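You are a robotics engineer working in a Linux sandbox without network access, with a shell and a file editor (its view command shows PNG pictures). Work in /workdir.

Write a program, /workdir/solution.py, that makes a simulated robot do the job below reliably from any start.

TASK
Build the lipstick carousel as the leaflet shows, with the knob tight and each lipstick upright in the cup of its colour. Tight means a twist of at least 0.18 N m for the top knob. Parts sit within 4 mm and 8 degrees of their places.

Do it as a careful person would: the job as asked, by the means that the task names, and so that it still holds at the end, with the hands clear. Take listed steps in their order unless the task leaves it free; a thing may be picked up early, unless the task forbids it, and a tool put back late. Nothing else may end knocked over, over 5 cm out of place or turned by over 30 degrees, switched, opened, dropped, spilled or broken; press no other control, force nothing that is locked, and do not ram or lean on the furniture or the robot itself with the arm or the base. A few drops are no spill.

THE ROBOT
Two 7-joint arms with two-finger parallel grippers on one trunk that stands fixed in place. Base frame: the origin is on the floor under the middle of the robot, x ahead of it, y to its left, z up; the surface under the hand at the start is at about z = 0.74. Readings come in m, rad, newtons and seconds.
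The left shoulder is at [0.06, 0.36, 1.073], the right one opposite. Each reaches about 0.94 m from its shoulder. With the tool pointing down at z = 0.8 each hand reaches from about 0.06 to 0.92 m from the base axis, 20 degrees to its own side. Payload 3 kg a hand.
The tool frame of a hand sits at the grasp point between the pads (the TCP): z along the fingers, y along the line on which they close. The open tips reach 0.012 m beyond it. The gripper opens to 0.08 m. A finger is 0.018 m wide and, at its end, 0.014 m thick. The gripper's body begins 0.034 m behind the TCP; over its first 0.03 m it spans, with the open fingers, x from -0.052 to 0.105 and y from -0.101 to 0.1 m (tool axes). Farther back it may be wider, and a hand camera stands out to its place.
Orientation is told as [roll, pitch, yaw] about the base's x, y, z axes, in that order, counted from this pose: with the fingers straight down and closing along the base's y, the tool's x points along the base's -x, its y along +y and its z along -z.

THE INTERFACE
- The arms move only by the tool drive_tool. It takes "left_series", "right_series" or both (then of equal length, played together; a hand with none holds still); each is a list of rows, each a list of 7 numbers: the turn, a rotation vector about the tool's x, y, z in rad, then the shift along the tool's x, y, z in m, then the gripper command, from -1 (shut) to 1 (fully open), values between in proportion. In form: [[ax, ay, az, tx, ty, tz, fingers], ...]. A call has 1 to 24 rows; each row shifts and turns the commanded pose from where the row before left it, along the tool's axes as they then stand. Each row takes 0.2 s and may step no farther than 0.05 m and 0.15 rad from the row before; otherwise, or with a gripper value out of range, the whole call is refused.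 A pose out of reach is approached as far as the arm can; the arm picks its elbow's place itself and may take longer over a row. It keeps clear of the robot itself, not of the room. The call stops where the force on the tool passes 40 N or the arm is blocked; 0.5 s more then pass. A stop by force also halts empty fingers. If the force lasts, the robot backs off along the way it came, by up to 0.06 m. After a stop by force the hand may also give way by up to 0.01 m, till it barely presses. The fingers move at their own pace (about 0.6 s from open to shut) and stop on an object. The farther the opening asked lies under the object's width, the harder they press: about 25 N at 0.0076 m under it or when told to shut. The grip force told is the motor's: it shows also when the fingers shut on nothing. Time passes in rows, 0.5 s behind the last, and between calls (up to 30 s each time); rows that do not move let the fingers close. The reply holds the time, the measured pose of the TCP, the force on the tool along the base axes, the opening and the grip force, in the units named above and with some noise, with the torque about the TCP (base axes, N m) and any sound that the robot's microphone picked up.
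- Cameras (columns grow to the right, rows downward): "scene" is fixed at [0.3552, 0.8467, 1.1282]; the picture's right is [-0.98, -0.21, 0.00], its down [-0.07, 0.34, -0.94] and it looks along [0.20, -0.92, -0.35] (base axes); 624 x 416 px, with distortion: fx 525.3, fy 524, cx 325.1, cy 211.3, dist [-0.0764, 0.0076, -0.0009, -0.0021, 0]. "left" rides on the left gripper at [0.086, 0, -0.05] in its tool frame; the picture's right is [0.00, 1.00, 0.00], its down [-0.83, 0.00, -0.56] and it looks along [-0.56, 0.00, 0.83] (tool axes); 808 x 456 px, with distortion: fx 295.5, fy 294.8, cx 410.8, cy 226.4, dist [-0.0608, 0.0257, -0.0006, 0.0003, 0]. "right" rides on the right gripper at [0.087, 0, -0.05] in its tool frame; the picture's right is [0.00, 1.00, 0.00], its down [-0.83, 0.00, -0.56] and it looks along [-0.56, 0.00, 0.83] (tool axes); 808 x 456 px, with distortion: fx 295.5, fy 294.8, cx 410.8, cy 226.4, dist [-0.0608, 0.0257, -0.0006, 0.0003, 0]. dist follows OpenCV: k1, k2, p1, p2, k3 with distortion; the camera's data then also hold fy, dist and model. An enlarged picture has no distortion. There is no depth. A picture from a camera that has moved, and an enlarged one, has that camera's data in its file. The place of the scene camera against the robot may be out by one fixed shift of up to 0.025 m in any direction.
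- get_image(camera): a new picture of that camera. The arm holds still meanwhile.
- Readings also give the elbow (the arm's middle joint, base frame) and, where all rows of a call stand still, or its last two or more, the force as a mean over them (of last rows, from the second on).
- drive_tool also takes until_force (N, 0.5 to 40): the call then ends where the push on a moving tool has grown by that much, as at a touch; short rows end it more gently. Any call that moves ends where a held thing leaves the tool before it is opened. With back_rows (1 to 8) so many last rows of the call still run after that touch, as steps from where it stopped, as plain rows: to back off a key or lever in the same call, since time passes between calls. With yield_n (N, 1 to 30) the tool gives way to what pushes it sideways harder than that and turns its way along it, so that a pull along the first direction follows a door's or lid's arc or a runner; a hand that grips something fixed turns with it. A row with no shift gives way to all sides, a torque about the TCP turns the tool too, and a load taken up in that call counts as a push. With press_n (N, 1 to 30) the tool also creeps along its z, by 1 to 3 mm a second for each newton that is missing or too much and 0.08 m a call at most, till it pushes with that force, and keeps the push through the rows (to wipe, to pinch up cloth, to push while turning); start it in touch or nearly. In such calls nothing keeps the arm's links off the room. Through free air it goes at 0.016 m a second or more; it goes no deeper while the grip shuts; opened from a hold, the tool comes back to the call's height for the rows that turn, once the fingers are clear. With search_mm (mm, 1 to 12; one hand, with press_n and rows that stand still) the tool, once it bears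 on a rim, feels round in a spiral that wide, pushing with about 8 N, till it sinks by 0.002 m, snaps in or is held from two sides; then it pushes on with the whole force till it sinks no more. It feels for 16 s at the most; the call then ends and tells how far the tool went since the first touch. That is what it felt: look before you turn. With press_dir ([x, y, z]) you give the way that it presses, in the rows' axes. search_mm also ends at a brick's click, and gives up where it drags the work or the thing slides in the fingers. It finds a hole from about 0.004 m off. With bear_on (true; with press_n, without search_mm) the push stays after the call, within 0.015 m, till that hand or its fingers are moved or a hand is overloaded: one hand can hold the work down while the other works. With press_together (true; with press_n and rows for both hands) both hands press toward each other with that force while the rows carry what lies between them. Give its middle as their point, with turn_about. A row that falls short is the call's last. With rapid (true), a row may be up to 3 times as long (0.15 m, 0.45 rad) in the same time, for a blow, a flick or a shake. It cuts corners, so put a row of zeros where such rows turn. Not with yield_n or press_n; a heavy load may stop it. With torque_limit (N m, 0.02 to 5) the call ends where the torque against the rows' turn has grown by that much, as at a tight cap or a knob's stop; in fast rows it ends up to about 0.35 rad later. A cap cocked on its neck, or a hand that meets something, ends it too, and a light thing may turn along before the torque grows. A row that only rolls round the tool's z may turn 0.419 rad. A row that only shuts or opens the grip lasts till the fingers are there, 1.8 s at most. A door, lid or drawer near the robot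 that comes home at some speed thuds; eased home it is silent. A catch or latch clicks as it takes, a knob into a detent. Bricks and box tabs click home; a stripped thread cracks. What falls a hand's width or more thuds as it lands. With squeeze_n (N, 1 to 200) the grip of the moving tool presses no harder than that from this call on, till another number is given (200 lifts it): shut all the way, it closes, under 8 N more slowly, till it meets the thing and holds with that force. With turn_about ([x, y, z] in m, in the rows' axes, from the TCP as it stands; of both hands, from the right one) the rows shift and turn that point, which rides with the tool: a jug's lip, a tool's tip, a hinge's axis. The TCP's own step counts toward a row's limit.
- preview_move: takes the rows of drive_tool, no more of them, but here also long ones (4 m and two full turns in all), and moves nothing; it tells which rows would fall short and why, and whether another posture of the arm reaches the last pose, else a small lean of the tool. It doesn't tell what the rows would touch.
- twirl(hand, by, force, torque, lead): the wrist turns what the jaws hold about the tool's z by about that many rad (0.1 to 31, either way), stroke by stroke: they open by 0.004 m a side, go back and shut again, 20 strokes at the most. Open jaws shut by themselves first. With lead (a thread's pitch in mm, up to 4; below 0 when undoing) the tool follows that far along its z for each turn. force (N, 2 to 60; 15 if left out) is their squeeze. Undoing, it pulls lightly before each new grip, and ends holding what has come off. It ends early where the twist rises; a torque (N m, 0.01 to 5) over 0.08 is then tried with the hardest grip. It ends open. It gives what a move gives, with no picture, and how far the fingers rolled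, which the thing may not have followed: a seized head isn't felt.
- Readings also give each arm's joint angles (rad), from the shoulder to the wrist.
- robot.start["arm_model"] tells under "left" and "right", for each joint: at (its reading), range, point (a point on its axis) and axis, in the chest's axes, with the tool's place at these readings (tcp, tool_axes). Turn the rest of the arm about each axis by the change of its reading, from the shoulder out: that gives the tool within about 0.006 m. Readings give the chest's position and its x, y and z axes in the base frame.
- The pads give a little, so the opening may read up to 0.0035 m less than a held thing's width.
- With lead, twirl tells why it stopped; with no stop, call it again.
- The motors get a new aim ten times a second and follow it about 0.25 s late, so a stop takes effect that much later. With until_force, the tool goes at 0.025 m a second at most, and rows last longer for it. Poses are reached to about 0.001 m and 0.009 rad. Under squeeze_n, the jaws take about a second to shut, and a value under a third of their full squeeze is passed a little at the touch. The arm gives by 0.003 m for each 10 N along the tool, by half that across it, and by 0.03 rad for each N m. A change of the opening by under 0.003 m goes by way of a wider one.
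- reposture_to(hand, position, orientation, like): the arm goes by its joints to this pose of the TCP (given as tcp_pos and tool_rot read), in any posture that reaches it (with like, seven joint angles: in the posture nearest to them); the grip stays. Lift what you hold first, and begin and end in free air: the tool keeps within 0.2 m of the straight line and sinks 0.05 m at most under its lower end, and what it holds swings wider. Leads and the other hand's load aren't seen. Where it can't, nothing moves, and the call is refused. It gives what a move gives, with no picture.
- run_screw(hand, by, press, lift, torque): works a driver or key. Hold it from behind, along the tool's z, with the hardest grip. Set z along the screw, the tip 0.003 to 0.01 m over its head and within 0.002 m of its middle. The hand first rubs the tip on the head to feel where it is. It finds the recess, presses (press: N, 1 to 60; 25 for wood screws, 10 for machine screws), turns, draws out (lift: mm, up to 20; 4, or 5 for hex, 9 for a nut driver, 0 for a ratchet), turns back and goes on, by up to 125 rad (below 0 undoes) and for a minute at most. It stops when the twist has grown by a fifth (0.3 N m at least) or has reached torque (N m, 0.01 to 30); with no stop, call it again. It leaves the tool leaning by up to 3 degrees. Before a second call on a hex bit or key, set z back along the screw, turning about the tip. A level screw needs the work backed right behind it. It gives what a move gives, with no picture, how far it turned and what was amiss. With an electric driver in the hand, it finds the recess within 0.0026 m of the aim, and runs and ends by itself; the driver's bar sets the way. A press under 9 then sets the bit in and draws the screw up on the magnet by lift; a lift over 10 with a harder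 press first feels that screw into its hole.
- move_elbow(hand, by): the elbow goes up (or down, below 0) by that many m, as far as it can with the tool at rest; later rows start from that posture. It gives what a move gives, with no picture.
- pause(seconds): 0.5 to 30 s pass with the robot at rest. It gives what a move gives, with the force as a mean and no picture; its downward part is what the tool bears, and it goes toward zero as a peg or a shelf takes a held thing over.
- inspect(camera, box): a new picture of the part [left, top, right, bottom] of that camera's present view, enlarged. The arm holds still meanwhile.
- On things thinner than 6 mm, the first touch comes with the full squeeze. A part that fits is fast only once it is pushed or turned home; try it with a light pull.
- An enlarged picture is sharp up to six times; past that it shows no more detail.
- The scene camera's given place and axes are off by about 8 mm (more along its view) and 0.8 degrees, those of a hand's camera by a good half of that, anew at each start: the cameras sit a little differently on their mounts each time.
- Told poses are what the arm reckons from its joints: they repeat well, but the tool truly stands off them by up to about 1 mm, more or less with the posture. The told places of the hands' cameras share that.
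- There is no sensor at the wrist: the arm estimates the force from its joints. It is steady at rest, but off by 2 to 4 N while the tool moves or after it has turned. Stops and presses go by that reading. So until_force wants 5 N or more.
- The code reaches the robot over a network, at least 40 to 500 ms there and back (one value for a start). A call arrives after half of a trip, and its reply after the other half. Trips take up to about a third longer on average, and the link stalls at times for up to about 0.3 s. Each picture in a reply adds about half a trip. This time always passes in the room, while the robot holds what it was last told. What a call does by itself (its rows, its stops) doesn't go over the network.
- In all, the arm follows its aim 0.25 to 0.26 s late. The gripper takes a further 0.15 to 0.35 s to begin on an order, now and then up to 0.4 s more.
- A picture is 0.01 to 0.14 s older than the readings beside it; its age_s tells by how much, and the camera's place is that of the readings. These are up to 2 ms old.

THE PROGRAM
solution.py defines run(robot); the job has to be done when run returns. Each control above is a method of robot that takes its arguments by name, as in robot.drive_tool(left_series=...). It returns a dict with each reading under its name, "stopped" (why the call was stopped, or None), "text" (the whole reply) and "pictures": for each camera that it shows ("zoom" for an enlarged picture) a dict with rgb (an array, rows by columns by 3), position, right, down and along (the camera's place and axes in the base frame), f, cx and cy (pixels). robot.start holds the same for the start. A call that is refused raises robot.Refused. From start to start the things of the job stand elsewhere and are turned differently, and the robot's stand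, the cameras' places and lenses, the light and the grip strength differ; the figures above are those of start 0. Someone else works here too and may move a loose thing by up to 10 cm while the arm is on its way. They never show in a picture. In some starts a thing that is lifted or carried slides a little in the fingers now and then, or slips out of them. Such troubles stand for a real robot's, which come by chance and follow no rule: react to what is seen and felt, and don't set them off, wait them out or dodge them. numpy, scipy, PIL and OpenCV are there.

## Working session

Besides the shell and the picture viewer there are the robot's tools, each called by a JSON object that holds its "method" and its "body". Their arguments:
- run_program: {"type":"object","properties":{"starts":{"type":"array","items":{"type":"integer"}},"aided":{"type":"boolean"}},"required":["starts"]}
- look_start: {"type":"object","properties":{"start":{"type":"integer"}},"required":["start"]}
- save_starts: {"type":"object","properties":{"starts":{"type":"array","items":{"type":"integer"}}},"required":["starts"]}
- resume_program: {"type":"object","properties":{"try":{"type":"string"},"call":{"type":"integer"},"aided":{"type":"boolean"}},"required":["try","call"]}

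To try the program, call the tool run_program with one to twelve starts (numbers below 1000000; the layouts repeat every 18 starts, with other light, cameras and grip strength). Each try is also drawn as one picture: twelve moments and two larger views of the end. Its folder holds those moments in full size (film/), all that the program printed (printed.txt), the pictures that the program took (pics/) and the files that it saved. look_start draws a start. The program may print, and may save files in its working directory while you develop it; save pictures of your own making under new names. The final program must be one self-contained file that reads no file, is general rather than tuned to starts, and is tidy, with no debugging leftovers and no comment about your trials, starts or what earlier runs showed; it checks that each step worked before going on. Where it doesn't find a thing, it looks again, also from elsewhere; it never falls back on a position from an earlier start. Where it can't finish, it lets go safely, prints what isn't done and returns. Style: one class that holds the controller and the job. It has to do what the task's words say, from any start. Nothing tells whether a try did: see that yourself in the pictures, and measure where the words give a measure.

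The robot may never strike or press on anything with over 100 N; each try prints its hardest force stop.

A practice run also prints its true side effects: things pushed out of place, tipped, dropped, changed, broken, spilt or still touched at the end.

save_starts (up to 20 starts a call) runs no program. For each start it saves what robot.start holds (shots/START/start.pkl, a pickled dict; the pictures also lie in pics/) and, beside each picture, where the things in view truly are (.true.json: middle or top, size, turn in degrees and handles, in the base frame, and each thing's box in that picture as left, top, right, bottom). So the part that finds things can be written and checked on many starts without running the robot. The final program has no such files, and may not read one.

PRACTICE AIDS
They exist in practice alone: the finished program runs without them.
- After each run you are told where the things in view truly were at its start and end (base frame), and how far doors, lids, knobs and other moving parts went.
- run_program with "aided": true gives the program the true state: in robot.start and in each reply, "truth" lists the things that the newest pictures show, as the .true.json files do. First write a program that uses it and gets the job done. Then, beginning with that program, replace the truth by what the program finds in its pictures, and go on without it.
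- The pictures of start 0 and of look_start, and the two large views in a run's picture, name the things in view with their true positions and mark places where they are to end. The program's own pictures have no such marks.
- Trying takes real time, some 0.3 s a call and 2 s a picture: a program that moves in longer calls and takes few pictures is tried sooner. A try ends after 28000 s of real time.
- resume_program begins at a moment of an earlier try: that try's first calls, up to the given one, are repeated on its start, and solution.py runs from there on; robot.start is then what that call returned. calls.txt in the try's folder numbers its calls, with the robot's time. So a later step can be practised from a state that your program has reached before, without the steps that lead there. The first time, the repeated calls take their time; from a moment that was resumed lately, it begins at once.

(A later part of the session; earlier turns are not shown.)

```bash
cd /workdir && cat src/00_head.py src/20_vision.py
```

```text
"""Builds the lipstick carousel of the leaflet with two arms and their hand cameras.

Every part has a simple model (tubes, boxes and their edges). The models are fitted to the
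pictures to find the parts, to calibrate the cameras, to see how a part sits in the fingers
and to check that it has reached its place. Poses are 4 x 4 matrices in the base frame.
"""
from contextlib import suppress
from functools import cache
from heapq import heappop, heappush
from itertools import chain, islice, pairwise, product
from types import SimpleNamespace as Record

import cv2
import numpy as np
from numpy.linalg import inv, norm
from scipy.linalg import block_diag
from scipy.optimize import linear_sum_assignment
from scipy.spatial.transform import Rotation

MM = 0.001
TURN = 2 * np.pi
TABLE = 0.74
WORK_AREA = np.array([(0.18, 1.04), (-0.66, 0.66)])
UP = np.array([0.0, 0.0, 1.0])
DOWN = np.diag([-1.0, 1.0, -1.0, 1.0])  # the tool with its fingers straight down
SHADES = ("red", "orange", "beige", "pink", "purple", "brown")  # the cups, anticlockwise


# ---------------------------------------------------------------------------- geometry

def pose(position=(0, 0, 0), turn=(0, 0, 0)):
    frame = np.eye(4)
    frame[:3, :3] = cv2.Rodrigues(np.array(turn, float))[0]
    frame[:3, 3] = position
    return frame


def spin(angle):
    return pose(turn=angle * UP)


def raised(frame, height):
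    return pose(height * UP) @ frame


def carried(frame, points):
    return np.asarray(points) @ frame[:3, :3].T + frame[:3, 3]


def turn_of(frame):
    return Rotation.from_matrix(frame[:3, :3]).as_rotvec()


def yaw_of(frame):
    return np.arctan2(frame[1, 0], frame[0, 0])


def lean_of(frame):
    return np.arccos(np.clip(frame[2, 2], -1, 1))


def is_lying(thing):
    return lean_of(thing.pose) > TURN / 8


def wrapped(angle, period=TURN):
    return (angle + period / 2) % period - period / 2


def nudged(frame, step):
    """The frame shifted by step[:3] and turned about its origin by step[3:], in base axes."""
    result = pose(turn=step[3:]) @ frame
    result[:3, 3] = frame[:3, 3] + step[:3]
    return result


def among(thing, things):
    return any(thing is other for other in things)


def spaced(low, high, pitch, least=1):
    count = max(least, int(round((high - low) / pitch)))
    return low + (np.arange(count) + 0.5) * (high - low) / count


# ---------------------------------------------------------------------------- pictures

def lens_of(picture):
    return np.array([[picture["f"], 0, picture["cx"]],
                     [0, picture.get("fy", picture["f"]), picture["cy"]], [0, 0, 1]], float)


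def told_camera(picture):
    axes = np.column_stack([picture["right"], picture["down"], picture["along"]])
    return pose(picture["position"], Rotation.from_matrix(axes).as_rotvec())


def make_view(picture, arm, screens):
    """A picture without distortion; screens are the hands and their loads as they stood."""
    lens, rgb = lens_of(picture), np.ascontiguousarray(picture["rgb"], np.uint8)
    if picture.get("dist") is not None:
        maps = cv2.initUndistortRectifyMap(lens, np.array(picture["dist"], float), None, lens,
                                           rgb.shape[1::-1], cv2.CV_32FC1)
        rgb = cv2.remap(rgb, *maps, cv2.INTER_CUBIC, borderMode=cv2.BORDER_REPLICATE)
    return Record(arm=arm, rgb=rgb, lens=lens, told=told_camera(picture), screens=screens,
                  fields={}, tints=[])


def camera_of(view):
    return pose(view.arm.shift) @ view.told @ view.arm.mount_error


def project(view, points):
    """Pixels and depths of points."""
    rays = carried(inv(camera_of(view)), points) @ view.lens.T
    return rays[..., :2] / np.maximum(rays[..., 2:], MM), rays[..., 2]


def sample(image, pixels):
    grid = np.asarray(pixels, np.float32).reshape(len(pixels), -1, 2)
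    return cv2.remap(image, grid, None, cv2.INTER_LINEAR).reshape(*np.shape(pixels)[:-1], -1)


def hidden_by(shape, frame, points, eye, grow):
    """Tells which points a model hides from the eye, with its solids grown by a margin."""
    back = inv(frame)
    start = carried(back, points)[:, None]
    ray = carried(back, eye) - start + 1e-9
    ray *= 1 - 0.035 / norm(ray, axis=2, keepdims=True)  # ends short of the camera's own housing
    x, y, bore, radius, low, high = shape.tubes.T
    dx, dy, flat = start[..., 0] - x, start[..., 1] - y, ray[..., 0] ** 2 + ray[..., 1] ** 2
    nearest = -(dx * ray[..., 0] + dy * ray[..., 1]) / flat
    outer, inner = (np.sqrt(np.maximum(nearest ** 2 + (r ** 2 - dx ** 2 - dy ** 2) / flat, 0))
                    for r in (radius + grow, np.where(bore > 0, bore - grow, 0)))
    ends = [(z - start[..., 2]) / ray[..., 2] for z in (low - grow, high + grow)]
    enter = np.maximum(np.maximum(np.minimum(*ends), nearest - outer), 0)
    leave = np.minimum(np.minimum(np.maximum(*ends), nearest + outer), 1)
    hidden = ((enter < leave) & ((enter < nearest - inner) | (leave > nearest + inner))).any(1)
    for slope in set(shape.boxes[:, 6]):
        boxes, axes = shape.boxes[shape.boxes[:, 6] == slope], pose(turn=(0, slope, 0))[:3, :3]
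        ends = [(boxes[:, :3] + side * (boxes[:, 3:6] + grow) - start @ axes) / (ray @ axes)
                for side in (-1, 1)]
        hidden |= (np.minimum(*ends).max(2).clip(0) < np.maximum(*ends).min(2).clip(max=1)).any(1)
    return hidden


def in_sight(points, thing, view, others):
    pixels, depth = project(view, points)
    seen = (depth > 0.03) & ((pixels > 6) & (pixels < np.subtract(view.rgb.shape[1::-1], 7))).all(1)
    eye, middle = camera_of(view)[:3, 3], carried(thing.pose, thing.shape.middle)
    screens = [(thing.shape, thing.pose, -0.6 * MM)]
    for other in others + [screen for screen in view.screens if screen.shape is not thing.shape]:
        offset, ray = carried(other.pose, other.shape.middle) - middle, eye - middle
        aside = norm(offset - ray * np.clip(offset @ ray / (ray @ ray), 0, 1))
        if other is not thing and aside < other.shape.size + thing.shape.size:
            screens.append((other.shape, other.pose, 0.8 * MM))
    for shape, frame, grow in screens:
        seen[seen] = ~hidden_by(shape, frame, points[seen], eye, grow)
    return seen


def outline(thing, view, others):
    """The visible edge points of a thing, and the edges' normals in the picture."""
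    camera = camera_of(view)
    eye = carried(inv(thing.pose), camera[:3, 3])
    points = [thing.shape.edges[:, :3]]
    normals = [np.cross(points[0] - eye, thing.shape.edges[:, 3:])]
    x, y, radius, z, slope = thing.shape.walls.T
    grazing = (radius - np.tan(slope) * (eye[2] - z)) / np.hypot(eye[0] - x, eye[1] - y)
    for side in (-1, 1):
        angle = np.arctan2(eye[1] - y, eye[0] - x) + side * np.arccos(grazing.clip(-1, 1))
        cos, sin = np.cos(angle), np.sin(angle)
        points.append(np.c_[x + radius * cos, y + radius * sin, z][abs(grazing) < 1])
        normals.append(np.c_[cos, sin, np.tan(slope)][abs(grazing) < 1])
    points = carried(thing.pose, np.vstack(points))
    normals = np.vstack(normals) @ thing.pose[:3, :3].T @ camera[:3, :2]
    seen = in_sight(points, thing, view, others)
    return points[seen], normals[seen] / (norm(normals[seen], axis=1, keepdims=True) + 1e-12)


def edge_field(image):
    """Edge energy in units of the grain: two channels for its direction, one for its sum."""
    image = cv2.GaussianBlur(image.astype(np.float32), (0, 0), 0.7)
    dx, dy = (cv2.Scharr(image, -1, *order, scale=1 / 32) for order in ((1, 0), (0, 1)))
    xx, yy, xy, light = (cv2.transform(part, np.ones((1, 3))) for part in
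                         (dx * dx, dy * dy, dx * dy, image))
    energy = xx + yy
    grain = 8 * np.median(np.r_[energy[light > 0][::7], 0]) + (0.004 * light) ** 2 + 0.1
    return cv2.merge([(xx - yy) / grain, 2 * xy / grain, energy / grain])


def edge_response(view, level, pixels, normals):
    """Energy of the edges that have these normals, and its share of all there is."""
    if level not in view.fields:
        image = view.rgb.astype(np.float32)
        for _ in range(level):
            image = cv2.pyrDown(image)
        view.fields[level] = edge_field(image)
    field = sample(view.fields[level], pixels / 2 ** level)
    nx, ny = (normals[..., axis].reshape(len(pixels), -1) for axis in (0, 1))
    energy = field[..., 0] * (nx * nx - ny * ny) + field[..., 1] * 2 * nx * ny
    return energy, energy / (field[..., 2] + 1)


def level_for(view, depth, grain):
    """How often a view has to be halved for a pixel to cover about this length."""
    return int(np.clip(np.round(np.log2(grain * view.lens[0, 0] / np.mean(depth))), 0, 4))


def tone(rgb):
    """Warmth, magenta and brightness of pixels, on a logarithmic scale."""
    mix = np.array([[3, 3, 2], [0, -6, 2], [-3, 3, 2]], np.float32) / 6
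    return np.log(np.asarray(rgb, np.float32) + 8) @ mix


def table_tone(views):
    """The tone of the table, the greenest large surface; it tells a camera's cast and gain."""
    grid = list(product(spaced(*WORK_AREA[0], 0.01), spaced(*WORK_AREA[1], 0.01), [TABLE]))
    rgb = np.vstack([sample(view.rgb, project(view, grid)[0]) for view in views])
    tones = tone(rgb[rgb.min(1) > 20])
    low, high = np.percentile(tones[:, 1], (8, 28))
    return np.median(tones[(tones[:, 1] >= low) & (tones[:, 1] <= high)], 0)


def likeness(tones, tints):
    """From 0 to 1: how well tones, taken against the table's, suit colours of the models."""
    colour = np.array(list(COLOURS.values()), np.float32)[tints]
    hue = colour[..., 0] + 1j * (colour[..., 1] - 0.08)
    off = tones - colour[..., :3]
    aside = (off[..., 0] + 1j * off[..., 1]) * (abs(hue) / hue)
    misfit = ((aside.real / (0.03 + 0.28 * abs(hue))) ** 2
              + (aside.imag / (0.03 + 0.06 * abs(hue))) ** 2 + (off[..., 2] / colour[..., 3]) ** 2)
    return 1 / (1 + (misfit / 5) ** 2)


# ----------------------------------------------------------------------- fitting models

def edge_offsets(thing, view, others, spread):
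    """Finds a thing's edges in a view, up to spread (m) from where its pose puts them.

    Returns the edge points, the directions in which they are off, how far, and their weights.
    """
    points, normals = outline(thing, view, others)
    if len(points) < 8:
        return None
    pixels, depth = project(view, points)
    level = level_for(view, depth, min(spread / 3, max(spread / 8, MM)))
    start, metres = pixels, depth / view.lens[0, 0]
    reach = int(spread / metres.mean() / 2 ** level)
    if spread > 2.5 * MM and reach > 1:
        shifts = np.array(list(product(range(-reach, reach + 1), repeat=2)))
        support = edge_response(view, level, pixels[:, None] + shifts * 2 ** level, normals)[1]
        support = support.mean(0) * (1 - 0.15 * (shifts ** 2).sum(1) / reach ** 2)
        start = pixels + shifts[np.argmax(support)] * 2 ** level
    steps = np.arange(-4, 5)
    probes = start[:, None] + normals[:, None] * steps[:, None] * 2 ** level
    energy, share = edge_response(view, level, probes, normals)
    strength = np.sqrt(energy.clip(0))
    before, here, after = strength[:, :-2], strength[:, 1:-1], strength[:, 2:]
    merit = ((here > before) & (here >= after)) * share[:, 1:-1].clip(0)
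    best = np.arange(len(points)), np.argmax(merit * here ** 0.5 / (4 + steps[1:-1] ** 2), 1)
    peak = steps[1:-1] + (after - before) / np.maximum(2 * (2 * here - before - after), 1e-6)
    found = start + normals * peak[best].clip(-4, 4)[:, None] * 2 ** level
    rays = (found - view.lens[:2, 2]) / view.lens.diagonal()[:2]
    ways = np.c_[normals, -(normals * rays).sum(1)] @ camera_of(view)[:3, :3].T
    noise = np.hypot(0.4 * metres * 2 ** level, 0.1 * MM)
    return Record(points=points, ways=ways, noise=noise, weight=merit[best] ** 2,
                  offset=((found - pixels) * normals).sum(1) * metres)


def fit(groups, views, others, spread, cameras=()):
    """Moves things until their edges lie on those in the views, from up to spread (m) away.

    Each group holds things that move alike, and their slack: how far they may be expected to
    shift and turn (m and rad, base axes, or a 6 x 6 root of the covariance). Each item of
    cameras holds an arm to calibrate alongside, and the slack of its mount_error and shift.
    """
    roots = [np.diag(slack) if np.ndim(slack) == 1 else slack for _, slack in [*groups, *cameras]]
    shares = np.split(block_diag(*roots), np.cumsum([len(root) for root in roots]))
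    things = {id(thing): thing for members, _ in groups for thing in members}.values()
    things = [(thing, thing.pose, sum(share for share, (members, _) in zip(shares, groups)
                                      if among(thing, members))) for thing in things]
    arms = [(arm, arm.mount_error, arm.shift, share)
            for (arm, _), share in zip(cameras, shares[len(groups):])]

    def assume(state):
        for thing, start, share in things:
            thing.pose = nudged(start, share @ state)
        for arm, mount_error, shift, share in arms:
            change = share @ state
            arm.mount_error = mount_error @ pose(change[:3], change[3:6])
            arm.shift = shift + change[6:]

    def equations(width):
        yield shares[0][:0], [], [], []
        for (thing, _, share), view in product(things, views):
            seen = edge_offsets(thing, view, others, width)
            if seen is None:
                continue
            slopes = np.c_[seen.ways, np.cross(seen.points - thing.pose[:3, 3], seen.ways)] @ share
            for arm, _, _, share in arms:
                if arm is view.arm:
                    axes, eye = camera_of(view)[:3, :3], camera_of(view)[:3, 3]
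                    levers = np.cross(seen.points - eye, seen.ways)
                    slopes -= np.c_[seen.ways @ axes, levers @ axes, seen.ways] @ share
            yield slopes, seen.offset, seen.noise, seen.weight / np.sqrt(len(seen.points))

    def descend(widths):
        state = np.zeros(shares[0].shape[1])
        for width in widths:
            assume(state)
            slopes, offset, noise, weight = map(np.concatenate, zip(*equations(width)))
            step = np.zeros(len(state))
            for tolerance in (width, width / 2, width / 4, 0):
                misfit = (offset - slopes @ step) / np.maximum(1.5 * noise, tolerance)
                support = weight / (1 + misfit ** 2)
                weighted = slopes.T * support / noise ** 2
                step = np.linalg.solve(weighted @ slopes + np.eye(len(state)),
                                       weighted @ offset - state)
            state += step
        return Record(state=state, support=support.sum())

    fine = [2 * MM, MM, 0.7 * MM]
    coarse = [width for width in (spread, spread / 2.5) if width > 2.5 * MM]
    assume(max(descend(fine), descend(coarse + fine), key=lambda end: end.support).state)


def skin_tones(thing, view, others):
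    """Tones of a thing's surface where it faces the camera, and the colours it should have."""
    points = carried(thing.pose, thing.shape.skin[:, :3])
    rays = camera_of(view)[:3, 3] - points
    facing = (thing.shape.skin[:, 3:6] @ thing.pose[:3, :3].T * rays).sum(1) / norm(rays, axis=1)
    seen = (facing > 0.25) & in_sight(points, thing, view, others)
    tones = tone(sample(view.rgb, project(view, points)[0])) - view.arm.table_tone
    return tones[seen], thing.shape.skin[seen, 6].astype(int)


def match(thing, views, others):
    """How well the views bear out a thing's pose (0 to 1), and how much of it they show."""
    edges, colours = [np.zeros(0)], [np.zeros(0)]
    for view in views:
        points, normals = outline(thing, view, others)
        if len(points):
            pixels, depth = project(view, points)
            level = level_for(view, depth, 0.5 * MM)
            edges.append(edge_response(view, level, pixels[:, None], normals)[1][:, 0])
            colours.append(likeness(*skin_tones(thing, view, others)))
    edges, colours = np.concatenate(edges), np.concatenate(colours)
    edge, colour = edges.sum() / (len(edges) + 4), (colours.sum() + 0.5) / (len(colours) + 1)
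    return Record(score=max(edge, 0) * np.sqrt(colour), edge=edge, colour=colour,
                  shown=len(edges) / (len(thing.shape.edges) + 2 * len(thing.shape.walls)))


def is_seen(thing, views, others):
    result = match(thing, views, others)
    return result.edge > 0.37 and result.colour > 0.15


def turn_to_fit(thing, views):
    """Turns a thing about its own axis to where its edges and colours suit the views best."""
    shape = thing.shape
    frames = [thing.pose @ spin(angle)
              for angle in spaced(-shape.period / 2, shape.period / 2, MM / shape.radius)]
    edges, ahead, skin = (np.array([carried(frame, points) for frame in frames]) for points in (
        shape.edges[:, :3], shape.edges[:, :3] + 0.1 * MM * shape.edges[:, 3:], shape.skin[:, :3]))
    total = 0
    for view in views:
        pixels, depth = project(view, edges)
        normals = (project(view, ahead)[0] - pixels)[..., ::-1] * (1, -1)
        normals /= norm(normals, axis=-1, keepdims=True) + 1e-12
        level = level_for(view, depth.clip(0.03), 0.7 * MM)
        tones = tone(sample(view.rgb, project(view, skin)[0])) - view.arm.table_tone
        total += (edge_response(view, level, pixels, normals)[1].mean(1)
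                  + 0.3 * likeness(tones, shape.skin[:, 6].astype(int)).mean(1))
    thing.pose = frames[np.argmax(total)]
```

```bash
cd /workdir && cat dev/kn.sh dev/lg.sh; ls runs 2>/dev/null | tail -3; ls -d */ ; sh dev/kn.sh 024 | cut -c1-400
```

```text
#!/bin/sh
/workdir/dev/lg.sh $1 "corner" | sed -n '/seat knob/,/== red/p' | awk '/ stroke /{printf "%s ", $0; next} {print}' | sed 's/ stroke//; s/[0-9]* twist/tw/' | cut -c1-190
#!/bin/sh
# compact log view: dev/lg.sh RUN [extra exclusions]
grep -v -E "bias|settle|survey|watcher| track |${2:-zzzz}" /workdir/runs/$1/log.txt | sed 's/stopped in row/STOP/g; s/ (\(left\|right\) hand): the force on the tool changed by as much as was asked; the commanded pose now lies on the row.s line, as far along as the tool got/ force/; s/ (\(left\|right\) hand): the torque grew by the amount asked; the commanded pose is now the measured one/ torque/; s/TEXT drive_tool/T/; s/  */ /g' | cut -c1-230
024_start69
024_start70
024_start71
dev/
my/
pics/
runs/
shots/
src/
start0/grep: /workdir/runs/024/log.txt: No such file or directory
```

```bash
cd /workdir && cat src/10_shapes.py | sed -n 60,172p; cat dev/v1.py; cat dev/ed.py
```

```text
    grid = np.stack(np.meshgrid(*(np.linspace(-h, h, int(h / 2 + 2)) for h in half)), -1)
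    solid = dict(boxes=[(*middle, *half, slope)],
                 cloud=(middle + grid[(abs(grid) == half).any(-1)]) @ axes.T)
    if colour:
        thin = np.eye(3)[np.argmin(half)]
        ticks = [(-h, h) if flat else spaced(-h, h, 2 * h / 3) for h, flat in zip(half, thin)]
        solid["skin"] = [(*(axes @ (middle + offset)), *(axes @ (thin * np.sign(offset))),
                          list(COLOURS).index(colour)) for offset in product(*ticks)]
    return solid


def model(*pieces, period=0.0):
    """Joins pieces to a model in metres, which looks the same again after a turn by period."""
    shape = Record(period=period)
    for name, (lengths, others) in COLUMNS.items():
        rows = np.vstack([np.reshape(piece.get(name, ()), (-1, lengths + others))
                          for piece in pieces])
        setattr(shape, name, rows * np.r_[np.full(lengths, MM), np.ones(others)])
    shape.middle = (shape.cloud.min(0) + shape.cloud.max(0)) / 2
    shape.size = norm(shape.cloud - shape.middle, axis=1).max()
    shape.radius = norm(shape.cloud[:, :2], axis=1).max()
    shape.height = shape.cloud[:, 2].max()
    return shape


def slot_ribs():
    for quarter, side, (inner, outer) in product(range(4), (-1, 1), ((15, 23), (71, 79))):
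        frame = spin(quarter * TURN / 4)
        yield box(*carried(frame, [(inner, 2.4 * side, 4), (outer, 5.5 * side, 23)]).T)
        yield line(*carried(frame, [(inner, 5.5 * side, 24), (outer, 5.5 * side, 24)]), 1)
        yield line(*carried(frame, [(inner, 2.4 * side, 22), (outer, 2.4 * side, 22)]), 1)


def cup_place(shade):
    return carried(spin(SHADES.index(shade) * TURN / 6), (43, 0, 4))


def cups():
    for shade in SHADES:
        x, y, floor = cup_place(shade)
        yield from (tube(shade, 13.2, floor, 24, 10.1, x, y), ring(13.25, 24, x, y),
                    ring(13.2, floor, x, y), ring(10.1, 22.4, x, y))


def lipstick(shade):
    return model(tube("brass", 9.25, 0, 26.5), tube(shade, 9.25, 26.5, 72),
                 ring(9.25, 0.3), ring(9.25, 26.6), ring(9.15, 71.1))


def divider():
    half = [(24, 0), (30.9, 0), (30.9, 34), (30.3, 37.1), (28.6, 39.7), (26, 41.4), (23, 42), (0, 42)]
    return model(box((-31, 31), (-2, 2), (0, 42), "white"),
                 *(line((side * x, y, z), (side * next_x, y, next_z)) for side in (-1, 1)
                   for y in (-2, 2) for (x, z), (next_x, next_z) in pairwise(half)), period=TURN / 2)


def leaflet():
    slope, side, foot, head = TURN / 12, 210, 6, 303
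    corners = carried(pose(turn=(0, slope, 0)),
                      [(0, -side, foot), (0, side, foot), (0, side, head), (0, -side, head)])
    return model(box((0, 3), (-side, side), (foot, head), "white", slope),
                 *(line(corners[k - 1], corners[k], 8) for k in range(4)), period=TURN)


MODELS = {
    "leaflet": leaflet(),
    "base": model(tube("white", 61.9, 0, 16.5), ring(61.9, 16.1),
                  tube("brass", 5.9, 16.5, 146.4), ring(5.9, 17.4), ring(5.9, 146.4),
                  tube("brass", 3.9, 146.4, 164), ring(3, 163.8)),
    "bearing": model(tube("steel", 19.8, 0, 9, 6.5), ring(19.85, 8.9), ring(8, 9),
                     *(ring(19.8, z) for z in (0, 2.8, 6.2))),
    "large turntable": model(tube("rose", 81.9, 0, 4, 6.5), tube("rose", 81.9, 0, 24, 78.8),
                             ring(81.9, 24), ring(78.8, 24), ring(81.9, 1),
                             tube("rose", 15, 4, 46, 6.5), ring(14.9, 46), ring(6.4, 45),
                             *slot_ribs(), period=TURN / 4),
    "divider": divider(),
    "sleeve": model(tube("brass", 11.8, 0, 22, 6.5), ring(11.8, 22), ring(11.9, 0), ring(8, 22)),
    "small turntable": model(tube("white", 57.9, 0, 4, 6.5), ring(57.9, 3.9), *cups(),
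                             tube("white", 12, 4, 42, 6.5), ring(11.9, 42), ring(6.4, 41.2),
                             period=TURN),
    "washer": model(tube("black", 14.8, 0, 8, 4.5), ring(14.9, 7.9), ring(14.7, 0.3),
                    ring(4.5, 7.8)),
    "knob": model(tube("brass", 13, 0, 11.8), dome("brass", 13, 11.8), ring(12.9, 0.2)),
    **{shade + " lipstick": lipstick(shade) for shade in SHADES},
}

CAMERA_TILT = 0.5965
CAMERA_MOUNT = pose((0.0863, 0, -0.0503), (0, -CAMERA_TILT, 0)) @ spin(TURN / 4)


@cache
def gripper(opening, margin=0):
    """Model of a hand in its tool frame, grown by a margin except at its pads and tips (mm)."""
    taper = [(9, 15.5, (5, 12)), (9, 18.5, (-6, 5)), (10, 22, (-18, -6)), (11, 27, (-34, -18))]
    fingers = [box((-half - margin, half + margin),
                   side * (opening / 2 + np.array([0, thickness + margin])), zs)
               for side, (half, thickness, zs) in product((-1, 1), taper)]
    body = [[(-20, 20), (-102, 102), (-42, -34)], [(-25, 25), (-102, 102), (-66, -42)],
            [(-32, 32), (-102, 102), (-104, -66)], [(-52, -30), (-16, 16), (-86, -46)],
            [(30, 80), (-6, 6), (-100, -72)], [(-45, 45), (-90, 90), (-145, -104)]]
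    camera = np.add([[37.4], [0], [-105.2]], (-14.5 - margin, 14.5 + margin))
    return model(*fingers, box(*camera, slope=-CAMERA_TILT),
                 *(box(*np.add(limits, (-margin, margin))) for limits in body))


@cache
def wrist(side, margin=0):
    """Points on the housing of a wrist, in the frame that wrist_frame gives."""
    radius = 52 + 2 * margin
    return MM * np.array([(88 + radius * c, side * y, -208 + radius * s) for c, s in compass(48)
                          for y in spaced(-130 - 2 * margin, 55 + 2 * margin, 7)])


"python v1.py RUN CALL [CALL..] : replays track at these calls and draws the views"
from util import *
ims=[]
for n,nm,job,(arm,views,carrier) in snaps(sys.argv[1],'track',list(map(int,sys.argv[2:]))):
    try: job.track(arm,views,carrier)
    except RuntimeError as e: print('FAIL',e)
    for v in views: ims.append(draw(v,job.decks()+[arm.load]*(arm.load is not None),job.standing()))
mont(ims,'my/a.png',2,False,0.9)
class Edit:
    def __init__(s,p): s.p='/workdir/'+p; s.s=open(s.p).read()
    def __enter__(s): return s
    def __exit__(s,t,*a):
        if t is None: open(s.p,'w').write(s.s)
    def sub(s,a,b,n=1):
        assert s.s.count(a)>=1 and (n==0 or s.s.count(a)==n),(s.s.count(a),a)
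        s.s=s.s.replace(a,b)
    def between(s,a,b,new):
        i=s.s.index(a); j=s.s.index(b,i) if b else len(s.s); s.s=s.s[:i]+new+s.s[j:]
```

```bash
cd /workdir && for d in runs/024_*; do r=$(basename $d); echo "== $r"; grep -E " twist | held " $d/log.txt | awk '/ held /{g=$0} / twist /{printf "%.2f ", $3} END{print ""}'; sh dev/kn.sh $r | grep -E "tw|STOP|SETBACK" | tail -22 | awk '{print}' | cut -c1-150 | tail -14; done | head -190
```

```text
== 024_start54
-0.02 0.07 -0.09 0.08 -0.09 -0.08 -0.04 -0.05 -0.08 -0.03 0.10 -0.05 -0.04 -0.02 0.04 0.03 0.44 0.24 0.30 
303 1.7 [0.6408 -0.0550 0.9123] 0.0246 (-3.9 -3.8 12.5) tw -0.08 598.4 0.9041 
308 -0.99 [0.6411 -0.0548 0.9133] 0.026 (-3.1 0.1 14.7) tw -0.03 609.9 0.9066 
313 -0.99 [0.6409 -0.0546 0.9122] 0.0252 (-0.9 0.9 13.1) tw 0.1 621.1 0.9048 
318 -1 [0.6408 -0.0544 0.9133] 0.0246 (-0.9 3.2 15.4) tw -0.05 631.9 0.9052 
323 -1 [0.6412 -0.0548 0.9123] 0.0246 (-1.5 1.7 15.1) tw -0.04 642.7 0.9047 
328 -1 [0.6411 -0.0546 0.9124] 0.0246 (-0.9 2.4 12.9) tw -0.02 653.7 0.905 
333 -1 [0.6417 -0.0551 0.9122] 0.0246 (-0.2 3.5 14.5) tw 0.04 664.9 0.9047 
338 -1 [0.6413 -0.0547 0.9121] 0.0246 (-0.8 2.7 14.4) tw 0.03 675.3 0.9044 
343 T 681.2 STOP 10 torque
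343 -1.54 [0.6413 -0.0551 0.9124] 0.0246 (0.7 3.7 2.8) tw 0.44 684 0.9122 ((carousel (0.642 -0.055 0.822) -89))
349 T 690.8 STOP 11 torque
349 -1.55 [0.6421 -0.0556 0.9108] 0.0248 (-0.9 3.4 1.3) tw 0.24 693.6 0.9109 ((carousel (0.642 -0.056 0.822) -87))
355 T 700.1 STOP 11 torque
355 -1.54 [0.6424 -0.0559 0.9105] 0.0248 (1.9 3.9 -0.4) tw 0.3 702.9 0.9106 ((carousel (0.642 -0.056 0.822) -86))
== 024_start56
-0.08 -0.05 -0.01 -0.07 0.04 0.00 0.03 0.03 -0.07 -0.01 0.01 -0.01 0.00 0.01 -0.08 -0.06 0.34 0.20 0.10 0.38 0.38 0.53 0.32 0.28 0.26 0.45 
428 T 972.7 STOP 18 torque
428 -1.06 [0.4707 0.1119 0.9095] 0.0251 (0.3 -0.7 4.1) tw 0.38 976.1 0.9098 ((carousel (0.469 0.114 0.822) 38))
434 T 982.6 STOP 7 torque
434 -1.77 [0.4709 0.1116 0.9120] 0.0247 (-2.5 -1 3.4) tw 0.53 985.9 0.912 ((carousel (0.471 0.113 0.822) 31))
440 SETBACK the carousel is not where it was ((0.0796 [0.4695 0.4908 1.0292]) (0.0456 [0.4708 0.1119 0.9912])) 988.7
457 T 1037 STOP 9 torque
457 -1.58 [0.4726 0.1130 0.9121] 0.0245 (0.5 -1.1 4.1) tw 0.32 1040 0.9117 ((carousel (0.471 0.114 0.822) 21))
463 T 1047 STOP 10 torque
463 -1.55 [0.4727 0.1125 0.9117] 0.0245 (-0.9 -0.3 3.5) tw 0.28 1050 0.9112 ((carousel (0.471 0.114 0.822) 18))
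469 SETBACK the carousel is not where it was ((0.0796 [0.4706 0.4930 1.0309]) (0.0454 [0.4728 0.1123 0.9915])) 1053
487 T 1100 STOP 11 torque
487 -1.55 [0.4723 0.1122 0.9121] 0.0245 (-1.2 -0.7 5) tw 0.26 1103 0.9124 ((carousel (0.471 0.113 0.822) 17))
493 -1.02 [0.4732 0.1127 0.9103] 0.0249 (-0.7 -4.4 17.3) tw 0.45 1116 0.9045 ((carousel (0.471 0.115 0.822) -9))
499 SETBACK the carousel is not where it was ((0.0796 [0.4713 0.4919 1.0302]) (0.0458 [0.4715 0.1125 0.9844])) 1119
== 024_start59
0.00 -0.02 0.04 0.02 0.12 0.00 -0.05 -0.03 0.15 0.00 -0.02 0.01 0.04 -0.06 -0.13 -0.03 0.20 0.07 0.26 0.19 0.26 
303 1.7 [0.6608 0.0350 0.9098] 0.025 (-5 0 14.6) tw -0.03 705.2 0.9025 
308 1.71 [0.6610 0.0349 0.9080] 0.0262 (-4.8 0.5 12.8) tw 0.15 719.2 0.9005 ((carousel (0.662 0.035 0.822) -86))
314 -1 [0.6611 0.0350 0.9091] 0.025 (-2.4 3 13.7) tw 0 732.4 0.9005 
319 -0.99 [0.6607 0.0353 0.9135] 0.025 (-2.5 -1.8 12.7) tw -0.02 745.1 0.9062 
324 -1 [0.6611 0.0352 0.9096] 0.025 (-3.8 3.3 14.8) tw 0.01 757.1 0.9015 
329 -1 [0.6608 0.0353 0.9133] 0.025 (-0.1 1.5 12.5) tw 0.04 769.4 0.9055 
334 -1 [0.6612 0.0352 0.9100] 0.025 (-1.4 -2.3 13.2) tw -0.06 782 0.9025 
339 -0.99 [0.6613 0.0354 0.9089] 0.025 (-0.9 -1.5 13.1) tw -0.13 794.6 0.9013 
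344 -1 [0.6611 0.0352 0.9126] 0.025 (-3.3 1.6 15.5) tw -0.03 807.4 0.904 
349 -1 [0.6616 0.0351 0.9128] 0.0262 (0.7 1 15.4) tw 0.2 819.7 0.9043 ((carousel (0.662 0.035 0.822) -86))
355 -1 [0.6616 0.0352 0.9128] 0.0262 (1.8 1.2 13.9) tw 0.07 833.4 0.9035 
360 -1 [0.6620 0.0351 0.9128] 0.0262 (-1.2 -1.2 15.8) tw 0.26 846.1 0.902 ((carousel (0.662 0.035 0.822) -87))
366 -1.01 [0.6624 0.0347 0.9131] 0.0259 (-1.7 0.4 14.1) tw 0.19 859.7 0.9041 ((carousel (0.662 0.035 0.822) -87))
372 -1 [0.6622 0.0350 0.9127] 0.0259 (-0.9 1.5 14) tw 0.26 873 0.9016 ((carousel (0.662 0.035 0.822) -87))
== 024_start62
0.05 0.00 -0.12 0.01 0.10 0.12 -0.07 -0.06 -0.02 -0.03 0.00 -0.06 0.03 -0.06 0.01 0.39 0.42 
274 1.7 [0.5872 -0.0802 0.9121] 0.0254 (-1.2 -0.1 15.4) tw 0.12 562.8 0.9043 
279 1.71 [0.5879 -0.0807 0.9123] 0.0259 (2.1 -0.2 15.7) tw -0.07 575.2 0.9048 
284 1.7 [0.5874 -0.0802 0.9119] 0.0247 (1.5 -1.2 13.4) tw -0.06 587.4 0.9052 
289 1.7 [0.5874 -0.0800 0.9122] 0.0259 (-0.3 0.7 13.7) tw -0.02 600.2 0.9051 
294 -1 [0.5869 -0.0799 0.9125] 0.0247 (-3.9 -0.1 15.5) tw -0.03 611.9 0.9047 
299 -1 [0.5868 -0.0800 0.9129] 0.0247 (-4.7 0.6 13.3) tw 0 622.9 0.9058 
304 -1 [0.5867 -0.0798 0.9120] 0.0247 (-3.8 -1.9 15.5) tw -0.06 634.4 0.904 
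309 -1 [0.5869 -0.0804 0.9130] 0.0247 (-2.7 -2.6 14.4) tw 0.03 645.7 0.9057 
314 -1 [0.5867 -0.0800 0.9122] 0.0247 (-2.8 -1.9 12.4) tw -0.06 657.2 0.9045 
319 -1 [0.5868 -0.0799 0.9121] 0.0247 (-3.3 0.2 12.9) tw 0.01 671.5 0.9055 
324 T 679.8 STOP 15 torque
324 -1.21 [0.5866 -0.0800 0.9116] 0.0247 (-0.7 -0.4 0.2) tw 0.39 683 0.9111 ((carousel (0.587 -0.081 0.822) 88))
330 T 688.2 STOP 6 torque
330 -1.78 [0.5868 -0.0800 0.9133] 0.025 (-1.4 -1.7 -1.2) tw 0.42 690.9 0.9134 ((carousel (0.587 -0.081 0.822) 88))
== 024_start63
-0.04 -0.03 -0.10 -0.01 -0.11 0.02 -0.02 0.00 -0.05 0.00 -0.02 0.03 -0.01 -0.01 0.05 0.40 0.25 
309 1.7 [0.5710 -0.0189 0.9107] 0.0258 (-1.8 0.9 16.6) tw -0.11 658.2 0.9029 
314 1.71 [0.5703 -0.0188 0.9097] 0.0247 (-2.4 2.9 15.4) tw 0.02 671 0.9027 
319 1.71 [0.5707 -0.0187 0.9090] 0.0248 (-0.4 0.8 15.4) tw -0.02 683.4 0.9013 
324 1.7 [0.5706 -0.0189 0.9084] 0.0262 (-1.2 2.8 15.4) tw 0 696.4 0.9006 
329 1.7 [0.5710 -0.0188 0.9109] 0.0247 (-1.7 2.7 14) tw -0.05 708.5 0.9037 
334 -0.99 [0.5710 -0.0190 0.9074] 0.026 (-3.5 -3.3 14.2) tw 0 719.5 0.8995 
339 -0.99 [0.5704 -0.0185 0.9097] 0.0247 (-1.2 -0.9 13.5) tw -0.02 730.8 0.9013 
344 -1 [0.5712 -0.0187 0.9105] 0.0247 (-3.9 -2 12.8) tw 0.03 741.8 0.9019 
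349 -1 [0.5707 -0.0187 0.9130] 0.0245 (-3.7 -3.1 12.7) tw -0.01 753.2 0.9031 
354 -1 [0.5707 -0.0187 0.9128] 0.0245 (-3.5 -3.3 14) tw -0.01 764.8 0.9033 
359 -1 [0.5706 -0.0183 0.9125] 0.0245 (-1.2 -0.6 13.9) tw 0.05 775.6 0.9031 
364 T 783.7 STOP 14 torque
364 -1.28 [0.5719 -0.0195 0.9127] 0.0247 (-0.4 -0.6 -2.8) tw 0.4 786.7 0.9125 ((carousel (0.571 -0.021 0.822) 164))
370 -1 [0.5696 -0.0171 0.9121] 0.0258 (-3.5 -2.9 15) tw 0.25 800.3 0.9028 ((carousel (0.571 -0.02 0.822) 163))
== 024_start64
0.14 -0.15 -0.17 -0.05 0.22 -0.02 0.19 -0.11 -0.01 -0.01 -0.05 -0.11 0.06 -0.02 0.09 0.27 0.31 
279 1.71 [0.6485 -0.0166 0.9121] 0.0264 (-1.2 3.8 14.9) tw -0.02 575 0.9028 
284 1.7 [0.6485 -0.0166 0.9109] 0.0248 (-2.2 2.8 15.1) tw 0.19 589.3 0.9024 ((carousel (0.648 -0.017 0.822) 26))
290 1.71 [0.6484 -0.0163 0.9106] 0.026 (-2.7 3.9 13.5) tw -0.11 602.1 0.9017 
295 1.7 [0.6486 -0.0164 0.9098] 0.0254 (-1.4 3 12.6) tw -0.01 615 0.9002 
300 -1 [0.6481 -0.0163 0.9099] 0.0248 (-3.4 -0.2 13.1) tw -0.01 627.5 0.9008 
305 -1 [0.6482 -0.0164 0.9106] 0.0248 (-1.1 -3.8 14.1) tw -0.05 639.3 0.9026 
310 -1 [0.6479 -0.0163 0.9105] 0.0248 (-2 -3.8 14) tw -0.11 650.5 0.9014 
315 -1 [0.6487 -0.0166 0.9107] 0.0248 (-3.1 -4 17.5) tw 0.06 662 0.9012 
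320 -1 [0.6484 -0.0166 0.9110] 0.0248 (-4.9 -3.5 16.2) tw -0.02 673.4 0.9021 
325 -1 [0.6483 -0.0166 0.9106] 0.0248 (-1.4 -7.2 12.6) tw 0.09 684.6 0.902 
330 T 693.2 STOP 18 torque
330 -1.06 [0.6483 -0.0166 0.9101] 0.0248 (-2.6 -1.5 -0.8) tw 0.27 696.5 0.9106 ((carousel (0.648 -0.017 0.822) 26))
336 T 702.4 STOP 6 torque
336 -1.83 [0.6488 -0.0168 0.9103] 0.0248 (-1.7 -5 1.7) tw 0.31 705.1 0.9104 ((carousel (0.648 -0.017 0.822) 26))
== 024_start65
0.01 -0.05 0.05 -0.05 0.01 0.11 -0.04 -0.05 0.00 0.02 -0.01 -0.01 -0.03 -0.05 0.00 -0.02 0.32 0.11 0.23 0.06 0.33 
311 -0.99 [0.6046 0.0844 0.9103] 0.0246 (-2.9 1.6 14.8) tw 0.02 600.6 0.9028 
316 -1 [0.6049 0.0841 0.9115] 0.0246 (-3.2 0.8 14.5) tw -0.01 610.9 0.9038 
321 -1 [0.6050 0.0840 0.9112] 0.0246 (-1.9 2.6 13.3) tw -0.01 621.2 0.9043 
326 -1 [0.6053 0.0840 0.9119] 0.0246 (-3.6 1.2 11.8) tw -0.03 631.4 0.9047 
331 -0.99 [0.6047 0.0844 0.9115] 0.0246 (-4.1 2.4 15.8) tw -0.05 641.8 0.904 
336 -1 [0.6047 0.0845 0.9112] 0.0246 (-1.5 2 11.9) tw 0 652.1 0.9037 
341 -1 [0.6055 0.0840 0.9116] 0.0246 (-1.6 3.5 14.3) tw -0.02 663.5 0.9039 
346 -1.01 [0.6057 0.0842 0.9115] 0.0246 (-1.1 2.5 14.6) tw 0.32 674.4 0.9039 ((carousel (0.605 0.084 0.822) 76))
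352 T 680 STOP 8 torque
352 -1.65 [0.6050 0.0833 0.9106] 0.0253 (-0.3 -0.7 0.2) tw 0.11 682.9 0.9108 
357 -1 [0.6052 0.0847 0.9085] 0.0246 (-2.4 2.4 12.6) tw 0.23 694.7 0.9011 ((carousel (0.606 0.085 0.822) 76))
363 -0.99 [0.6054 0.0852 0.9086] 0.025 (-0.3 2.5 13.7) tw 0.06 706.3 0.9012 
368 T 712.2 STOP 11 torque
368 -1.54 [0.6052 0.0838 0.9097] 0.0256 (0.5 -1.5 0) tw 0.33 714.9 0.9096 ((carousel (0.607 0.085 0.822) 74))
== 024_start66
0.14 0.08 -0.07 0.02 -0.10 -0.05 0.00 -0.09 0.02 -0.01 0.00 0.02 -0.05 -0.02 -0.09 0.41 0.21 -0.01 0.00 -0.01 0.18 0.19 0.25 0.27 0.18 0.05 -0.09 0.27 
366 -1 [0.5780 0.0183 0.9134] 0.0253 (-2.6 3.1 14.2) tw -0.01 745.9 0.9047 
371 T 753.3 STOP 16 torque
371 -1.18 [0.5783 0.0163 0.9076] 0.025 (-1.1 -1.8 0.2) tw 0.18 756.5 0.9073 ((carousel (0.585 0.015 0.822) -155))
377 T 763.7 STOP 16 torque
377 -1.19 [0.5785 0.0176 0.9075] 0.0246 (-0.8 -1.6 -0.8) tw 0.19 766.8 0.9072 ((carousel (0.584 0.016 0.822) -159))
383 T 774.8 STOP 18 (left hand): the force on the tool passed its limit at 40 N (the readings are from after the stop); the commanded pose is now the 
383 -1.03 [0.5770 0.0176 0.9066] 0 (-1.2 -1.4 1.5) tw 0.25 778 0.9065 ((carousel (0.601 0.012 0.822) -177))
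389 SETBACK the knob is not between the fingers ((0.0461 [0.5754 0.0172 0.9131]) (0.0797 [0.5750 -0.3625 1.0301])) 783.2
404 -1.01 [0.6031 0.0042 0.9128] 0.0246 (-3.2 0.6 14.2) tw 0.27 816.8 0.9052 ((carousel (0.604 0.004 0.822) -169))
410 -1.01 [0.6032 0.0042 0.9068] 0.0246 (-1.1 -0.4 14.6) tw 0.18 829.1 0.8989 ((carousel (0.604 0.004 0.822) -169))
416 -1 [0.6034 0.0050 0.9069] 0.0246 (-2 2.6 13.8) tw 0.05 840.9 0.899 
421 -1 [0.6033 0.0056 0.9068] 0.025 (-2.7 4.3 13.3) tw -0.09 852.9 0.8992 
426 T 859.6 STOP 13 torque
426 -1.36 [0.6025 0.0038 0.9129] 0.025 (-2.5 -2.7 -0.6) tw 0.27 862.5 0.9121 ((carousel (0.61 0.003 0.822) 179))
== 024_start69
-0.04 0.04 -0.16 -0.08 0.05 0.10 0.06 -0.06 -0.01 -0.06 -0.11 -0.07 0.02 0.07 0.02 0.20 0.35 0.25 0.36 
383 -0.99 [0.2929 -0.0992 0.9086] 0.0262 (-1.1 4.5 12.8) tw -0.06 758.1 0.9013 
388 -1 [0.2927 -0.0992 0.9085] 0.0261 (0.5 3.9 14.2) tw -0.11 768.7 0.9018 
393 -1 [0.2930 -0.0988 0.9099] 0.0248 (-1.6 3.1 14.3) tw -0.07 779.5 0.9034 
398 -1 [0.2929 -0.0992 0.9104] 0.0248 (-0.8 2.7 13) tw 0.02 790.2 0.9042 
403 -1 [0.2927 -0.0991 0.9109] 0.0246 (-3.2 3.6 13.4) tw 0.07 800.9 0.9047 
408 -1 [0.2929 -0.0990 0.9104] 0.0248 (-0.6 3.8 14.6) tw 0.02 811.8 0.904 
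413 T 818.9 STOP 13 torque
413 -1.39 [0.2933 -0.0993 0.9080] 0.0253 (0.3 -0.6 -1.4) tw 0.2 821.7 0.9078 ((carousel (0.293 -0.098 0.822) -106))
419 T 828 STOP 12 torque
419 -1.5 [0.2931 -0.0984 0.9079] 0.0248 (0.3 0.9 -0.8) tw 0.35 830.9 0.9078 ((carousel (0.294 -0.097 0.822) -104))
425 T 837.2 STOP 12 torque
425 -1.5 [0.2929 -0.0986 0.9078] 0.0248 (-0.9 1.5 -1.6) tw 0.25 840 0.9077 ((carousel (0.293 -0.098 0.822) -102))
431 T 846.1 STOP 13 torque
431 -1.43 [0.2934 -0.0991 0.9079] 0.0248 (0.9 1.6 -1.7) tw 0.36 848.9 0.908 ((carousel (0.293 -0.099 0.822) -103))
== 024_start70
0.03 0.05 0.05 0.00 -0.04 0.04 0.02 -0.05 0.04 0.14 0.02 0.03 -0.01 0.01 0.04 0.02 0.18 0.18 0.14 0.22 0.26 0.12 0.07 -0.02 0.10 0.37 0.20 -0.02 0.16 -0.11 0.13 0.12 0.12 0.11 0.24 0.20 0.32 0.23 0.19 0.28 
426 -1.46 [0.6127 0.0349 0.9084] 0.0261 (0.1 -0.3 0.7) tw 0.12 854 0.9078 
431 T 859.6 STOP 10 torque
431 -1.55 [0.6120 0.0342 0.9082] 0.0254 (-0.9 -1.1 2.4) tw 0.12 862.4 0.9079 
436 -1 [0.6136 0.0372 0.9081] 0.0205 (-2.5 6.1 14.7) 437 T 871.4 STOP 1 (left hand): the force on the tool passed its limit at 40 N (the readings are 
tw 0.11 873.2 0.9086 
441 SETBACK the knob is not between the fingers ((0.0462 [0.6110 0.0329 0.9134]) (0.0795 [0.6114 -0.3459 1.0301])) 878.1
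456 -1.01 [0.6371 0.0193 0.9072] 0.0251 (-0.3 0.5 13.7) tw 0.24 911.9 0.9006 ((carousel (0.638 0.019 0.822) 7))
462 -1 [0.6373 0.0192 0.9079] 0.0251 (-1.5 0.9 14.1) tw 0.2 924.2 0.9 ((carousel (0.638 0.019 0.822) 6))
468 T 930.5 STOP 9 torque
468 -1.61 [0.6379 0.0199 0.9081] 0.0261 (0.9 -2.2 1.2) tw 0.32 933.2 0.9081 ((carousel (0.638 0.02 0.822) 7))
474 -1.01 [0.6384 0.0194 0.9076] 0.0251 (0.3 -2.9 12.9) tw 0.23 945.9 0.9006 ((carousel (0.638 0.02 0.822) 7))
480 T 950.9 STOP 7 torque
480 -1.79 [0.6362 0.0191 0.9096] 0.0251 (1.1 -3.6 2.3) tw 0.19 953.5 0.9102 ((carousel (0.638 0.02 0.822) 7))
486 -1.01 [0.6376 0.0199 0.9082] 0.0248 (-2.6 1.5 11.9) tw 0.28 965.6 0.9011 ((carousel (0.639 0.019 0.822) 7))
== 024_start71
0.03 -0.05 0.06 -0.01 0.00 -0.01 -0.07 0.02 0.03 -0.07 0.02 -0.02 0.05 0.02 0.00 0.25 0.20 -0.02 0.16 0.26 
309 -0.99 [0.6621 0.0224 0.9112] 0.0246 (-5 4.2 15.3) tw 0.02 685.2 0.9014 
314 -1 [0.6629 0.0222 0.9102] 0.0246 (-3.5 4.6 16.8) tw -0.02 697 0.9004 
319 -1 [0.6621 0.0225 0.9101] 0.0246 (-4.3 6.8 14.4) tw 0.05 708.5 0.9019 
324 -0.99 [0.6624 0.0223 0.9102] 0.0246 (-2.2 4.7 15) tw 0.02 720.5 0.9011 
329 -1 [0.6624 0.0223 0.9100] 0.0246 (-4.4 6.3 13.2) tw 0 732.5 0.9016 
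334 -1 [0.6631 0.0221 0.9099] 0.0249 (-2.3 1.6 12.7) tw 0.25 745.3 0.9007 ((carousel (0.664 0.024 0.822) 176))
340 T 751.4 STOP 6 torque
340 -1.81 [0.6618 0.0221 0.9135] 0.0246 (2.6 6.4 -0.8) tw 0.2 754.4 0.9135 ((carousel (0.664 0.024 0.822) 177))
346 T 760.1 STOP 6 torque
346 -1.81 [0.6618 0.0223 0.9093] 0.0249 (1.2 4.6 -0.8) tw -0.02 763.1 0.9094 
351 T 769.6 STOP 9 torque
351 -1.58 [0.6634 0.0230 0.9076] 0.0257 (0.2 2.6 -0.6) tw 0.16 772.8 0.9076 ((carousel (0.665 0.024 0.822) 177))
357 T 779.2 STOP 9 torque
357 -1.66 [0.6630 0.0219 0.9074] 0.0251 (0.5 3 -0.7) tw 0.26 782.2 0.9077 ((carousel (0.666 0.023 0.822) 176))
```

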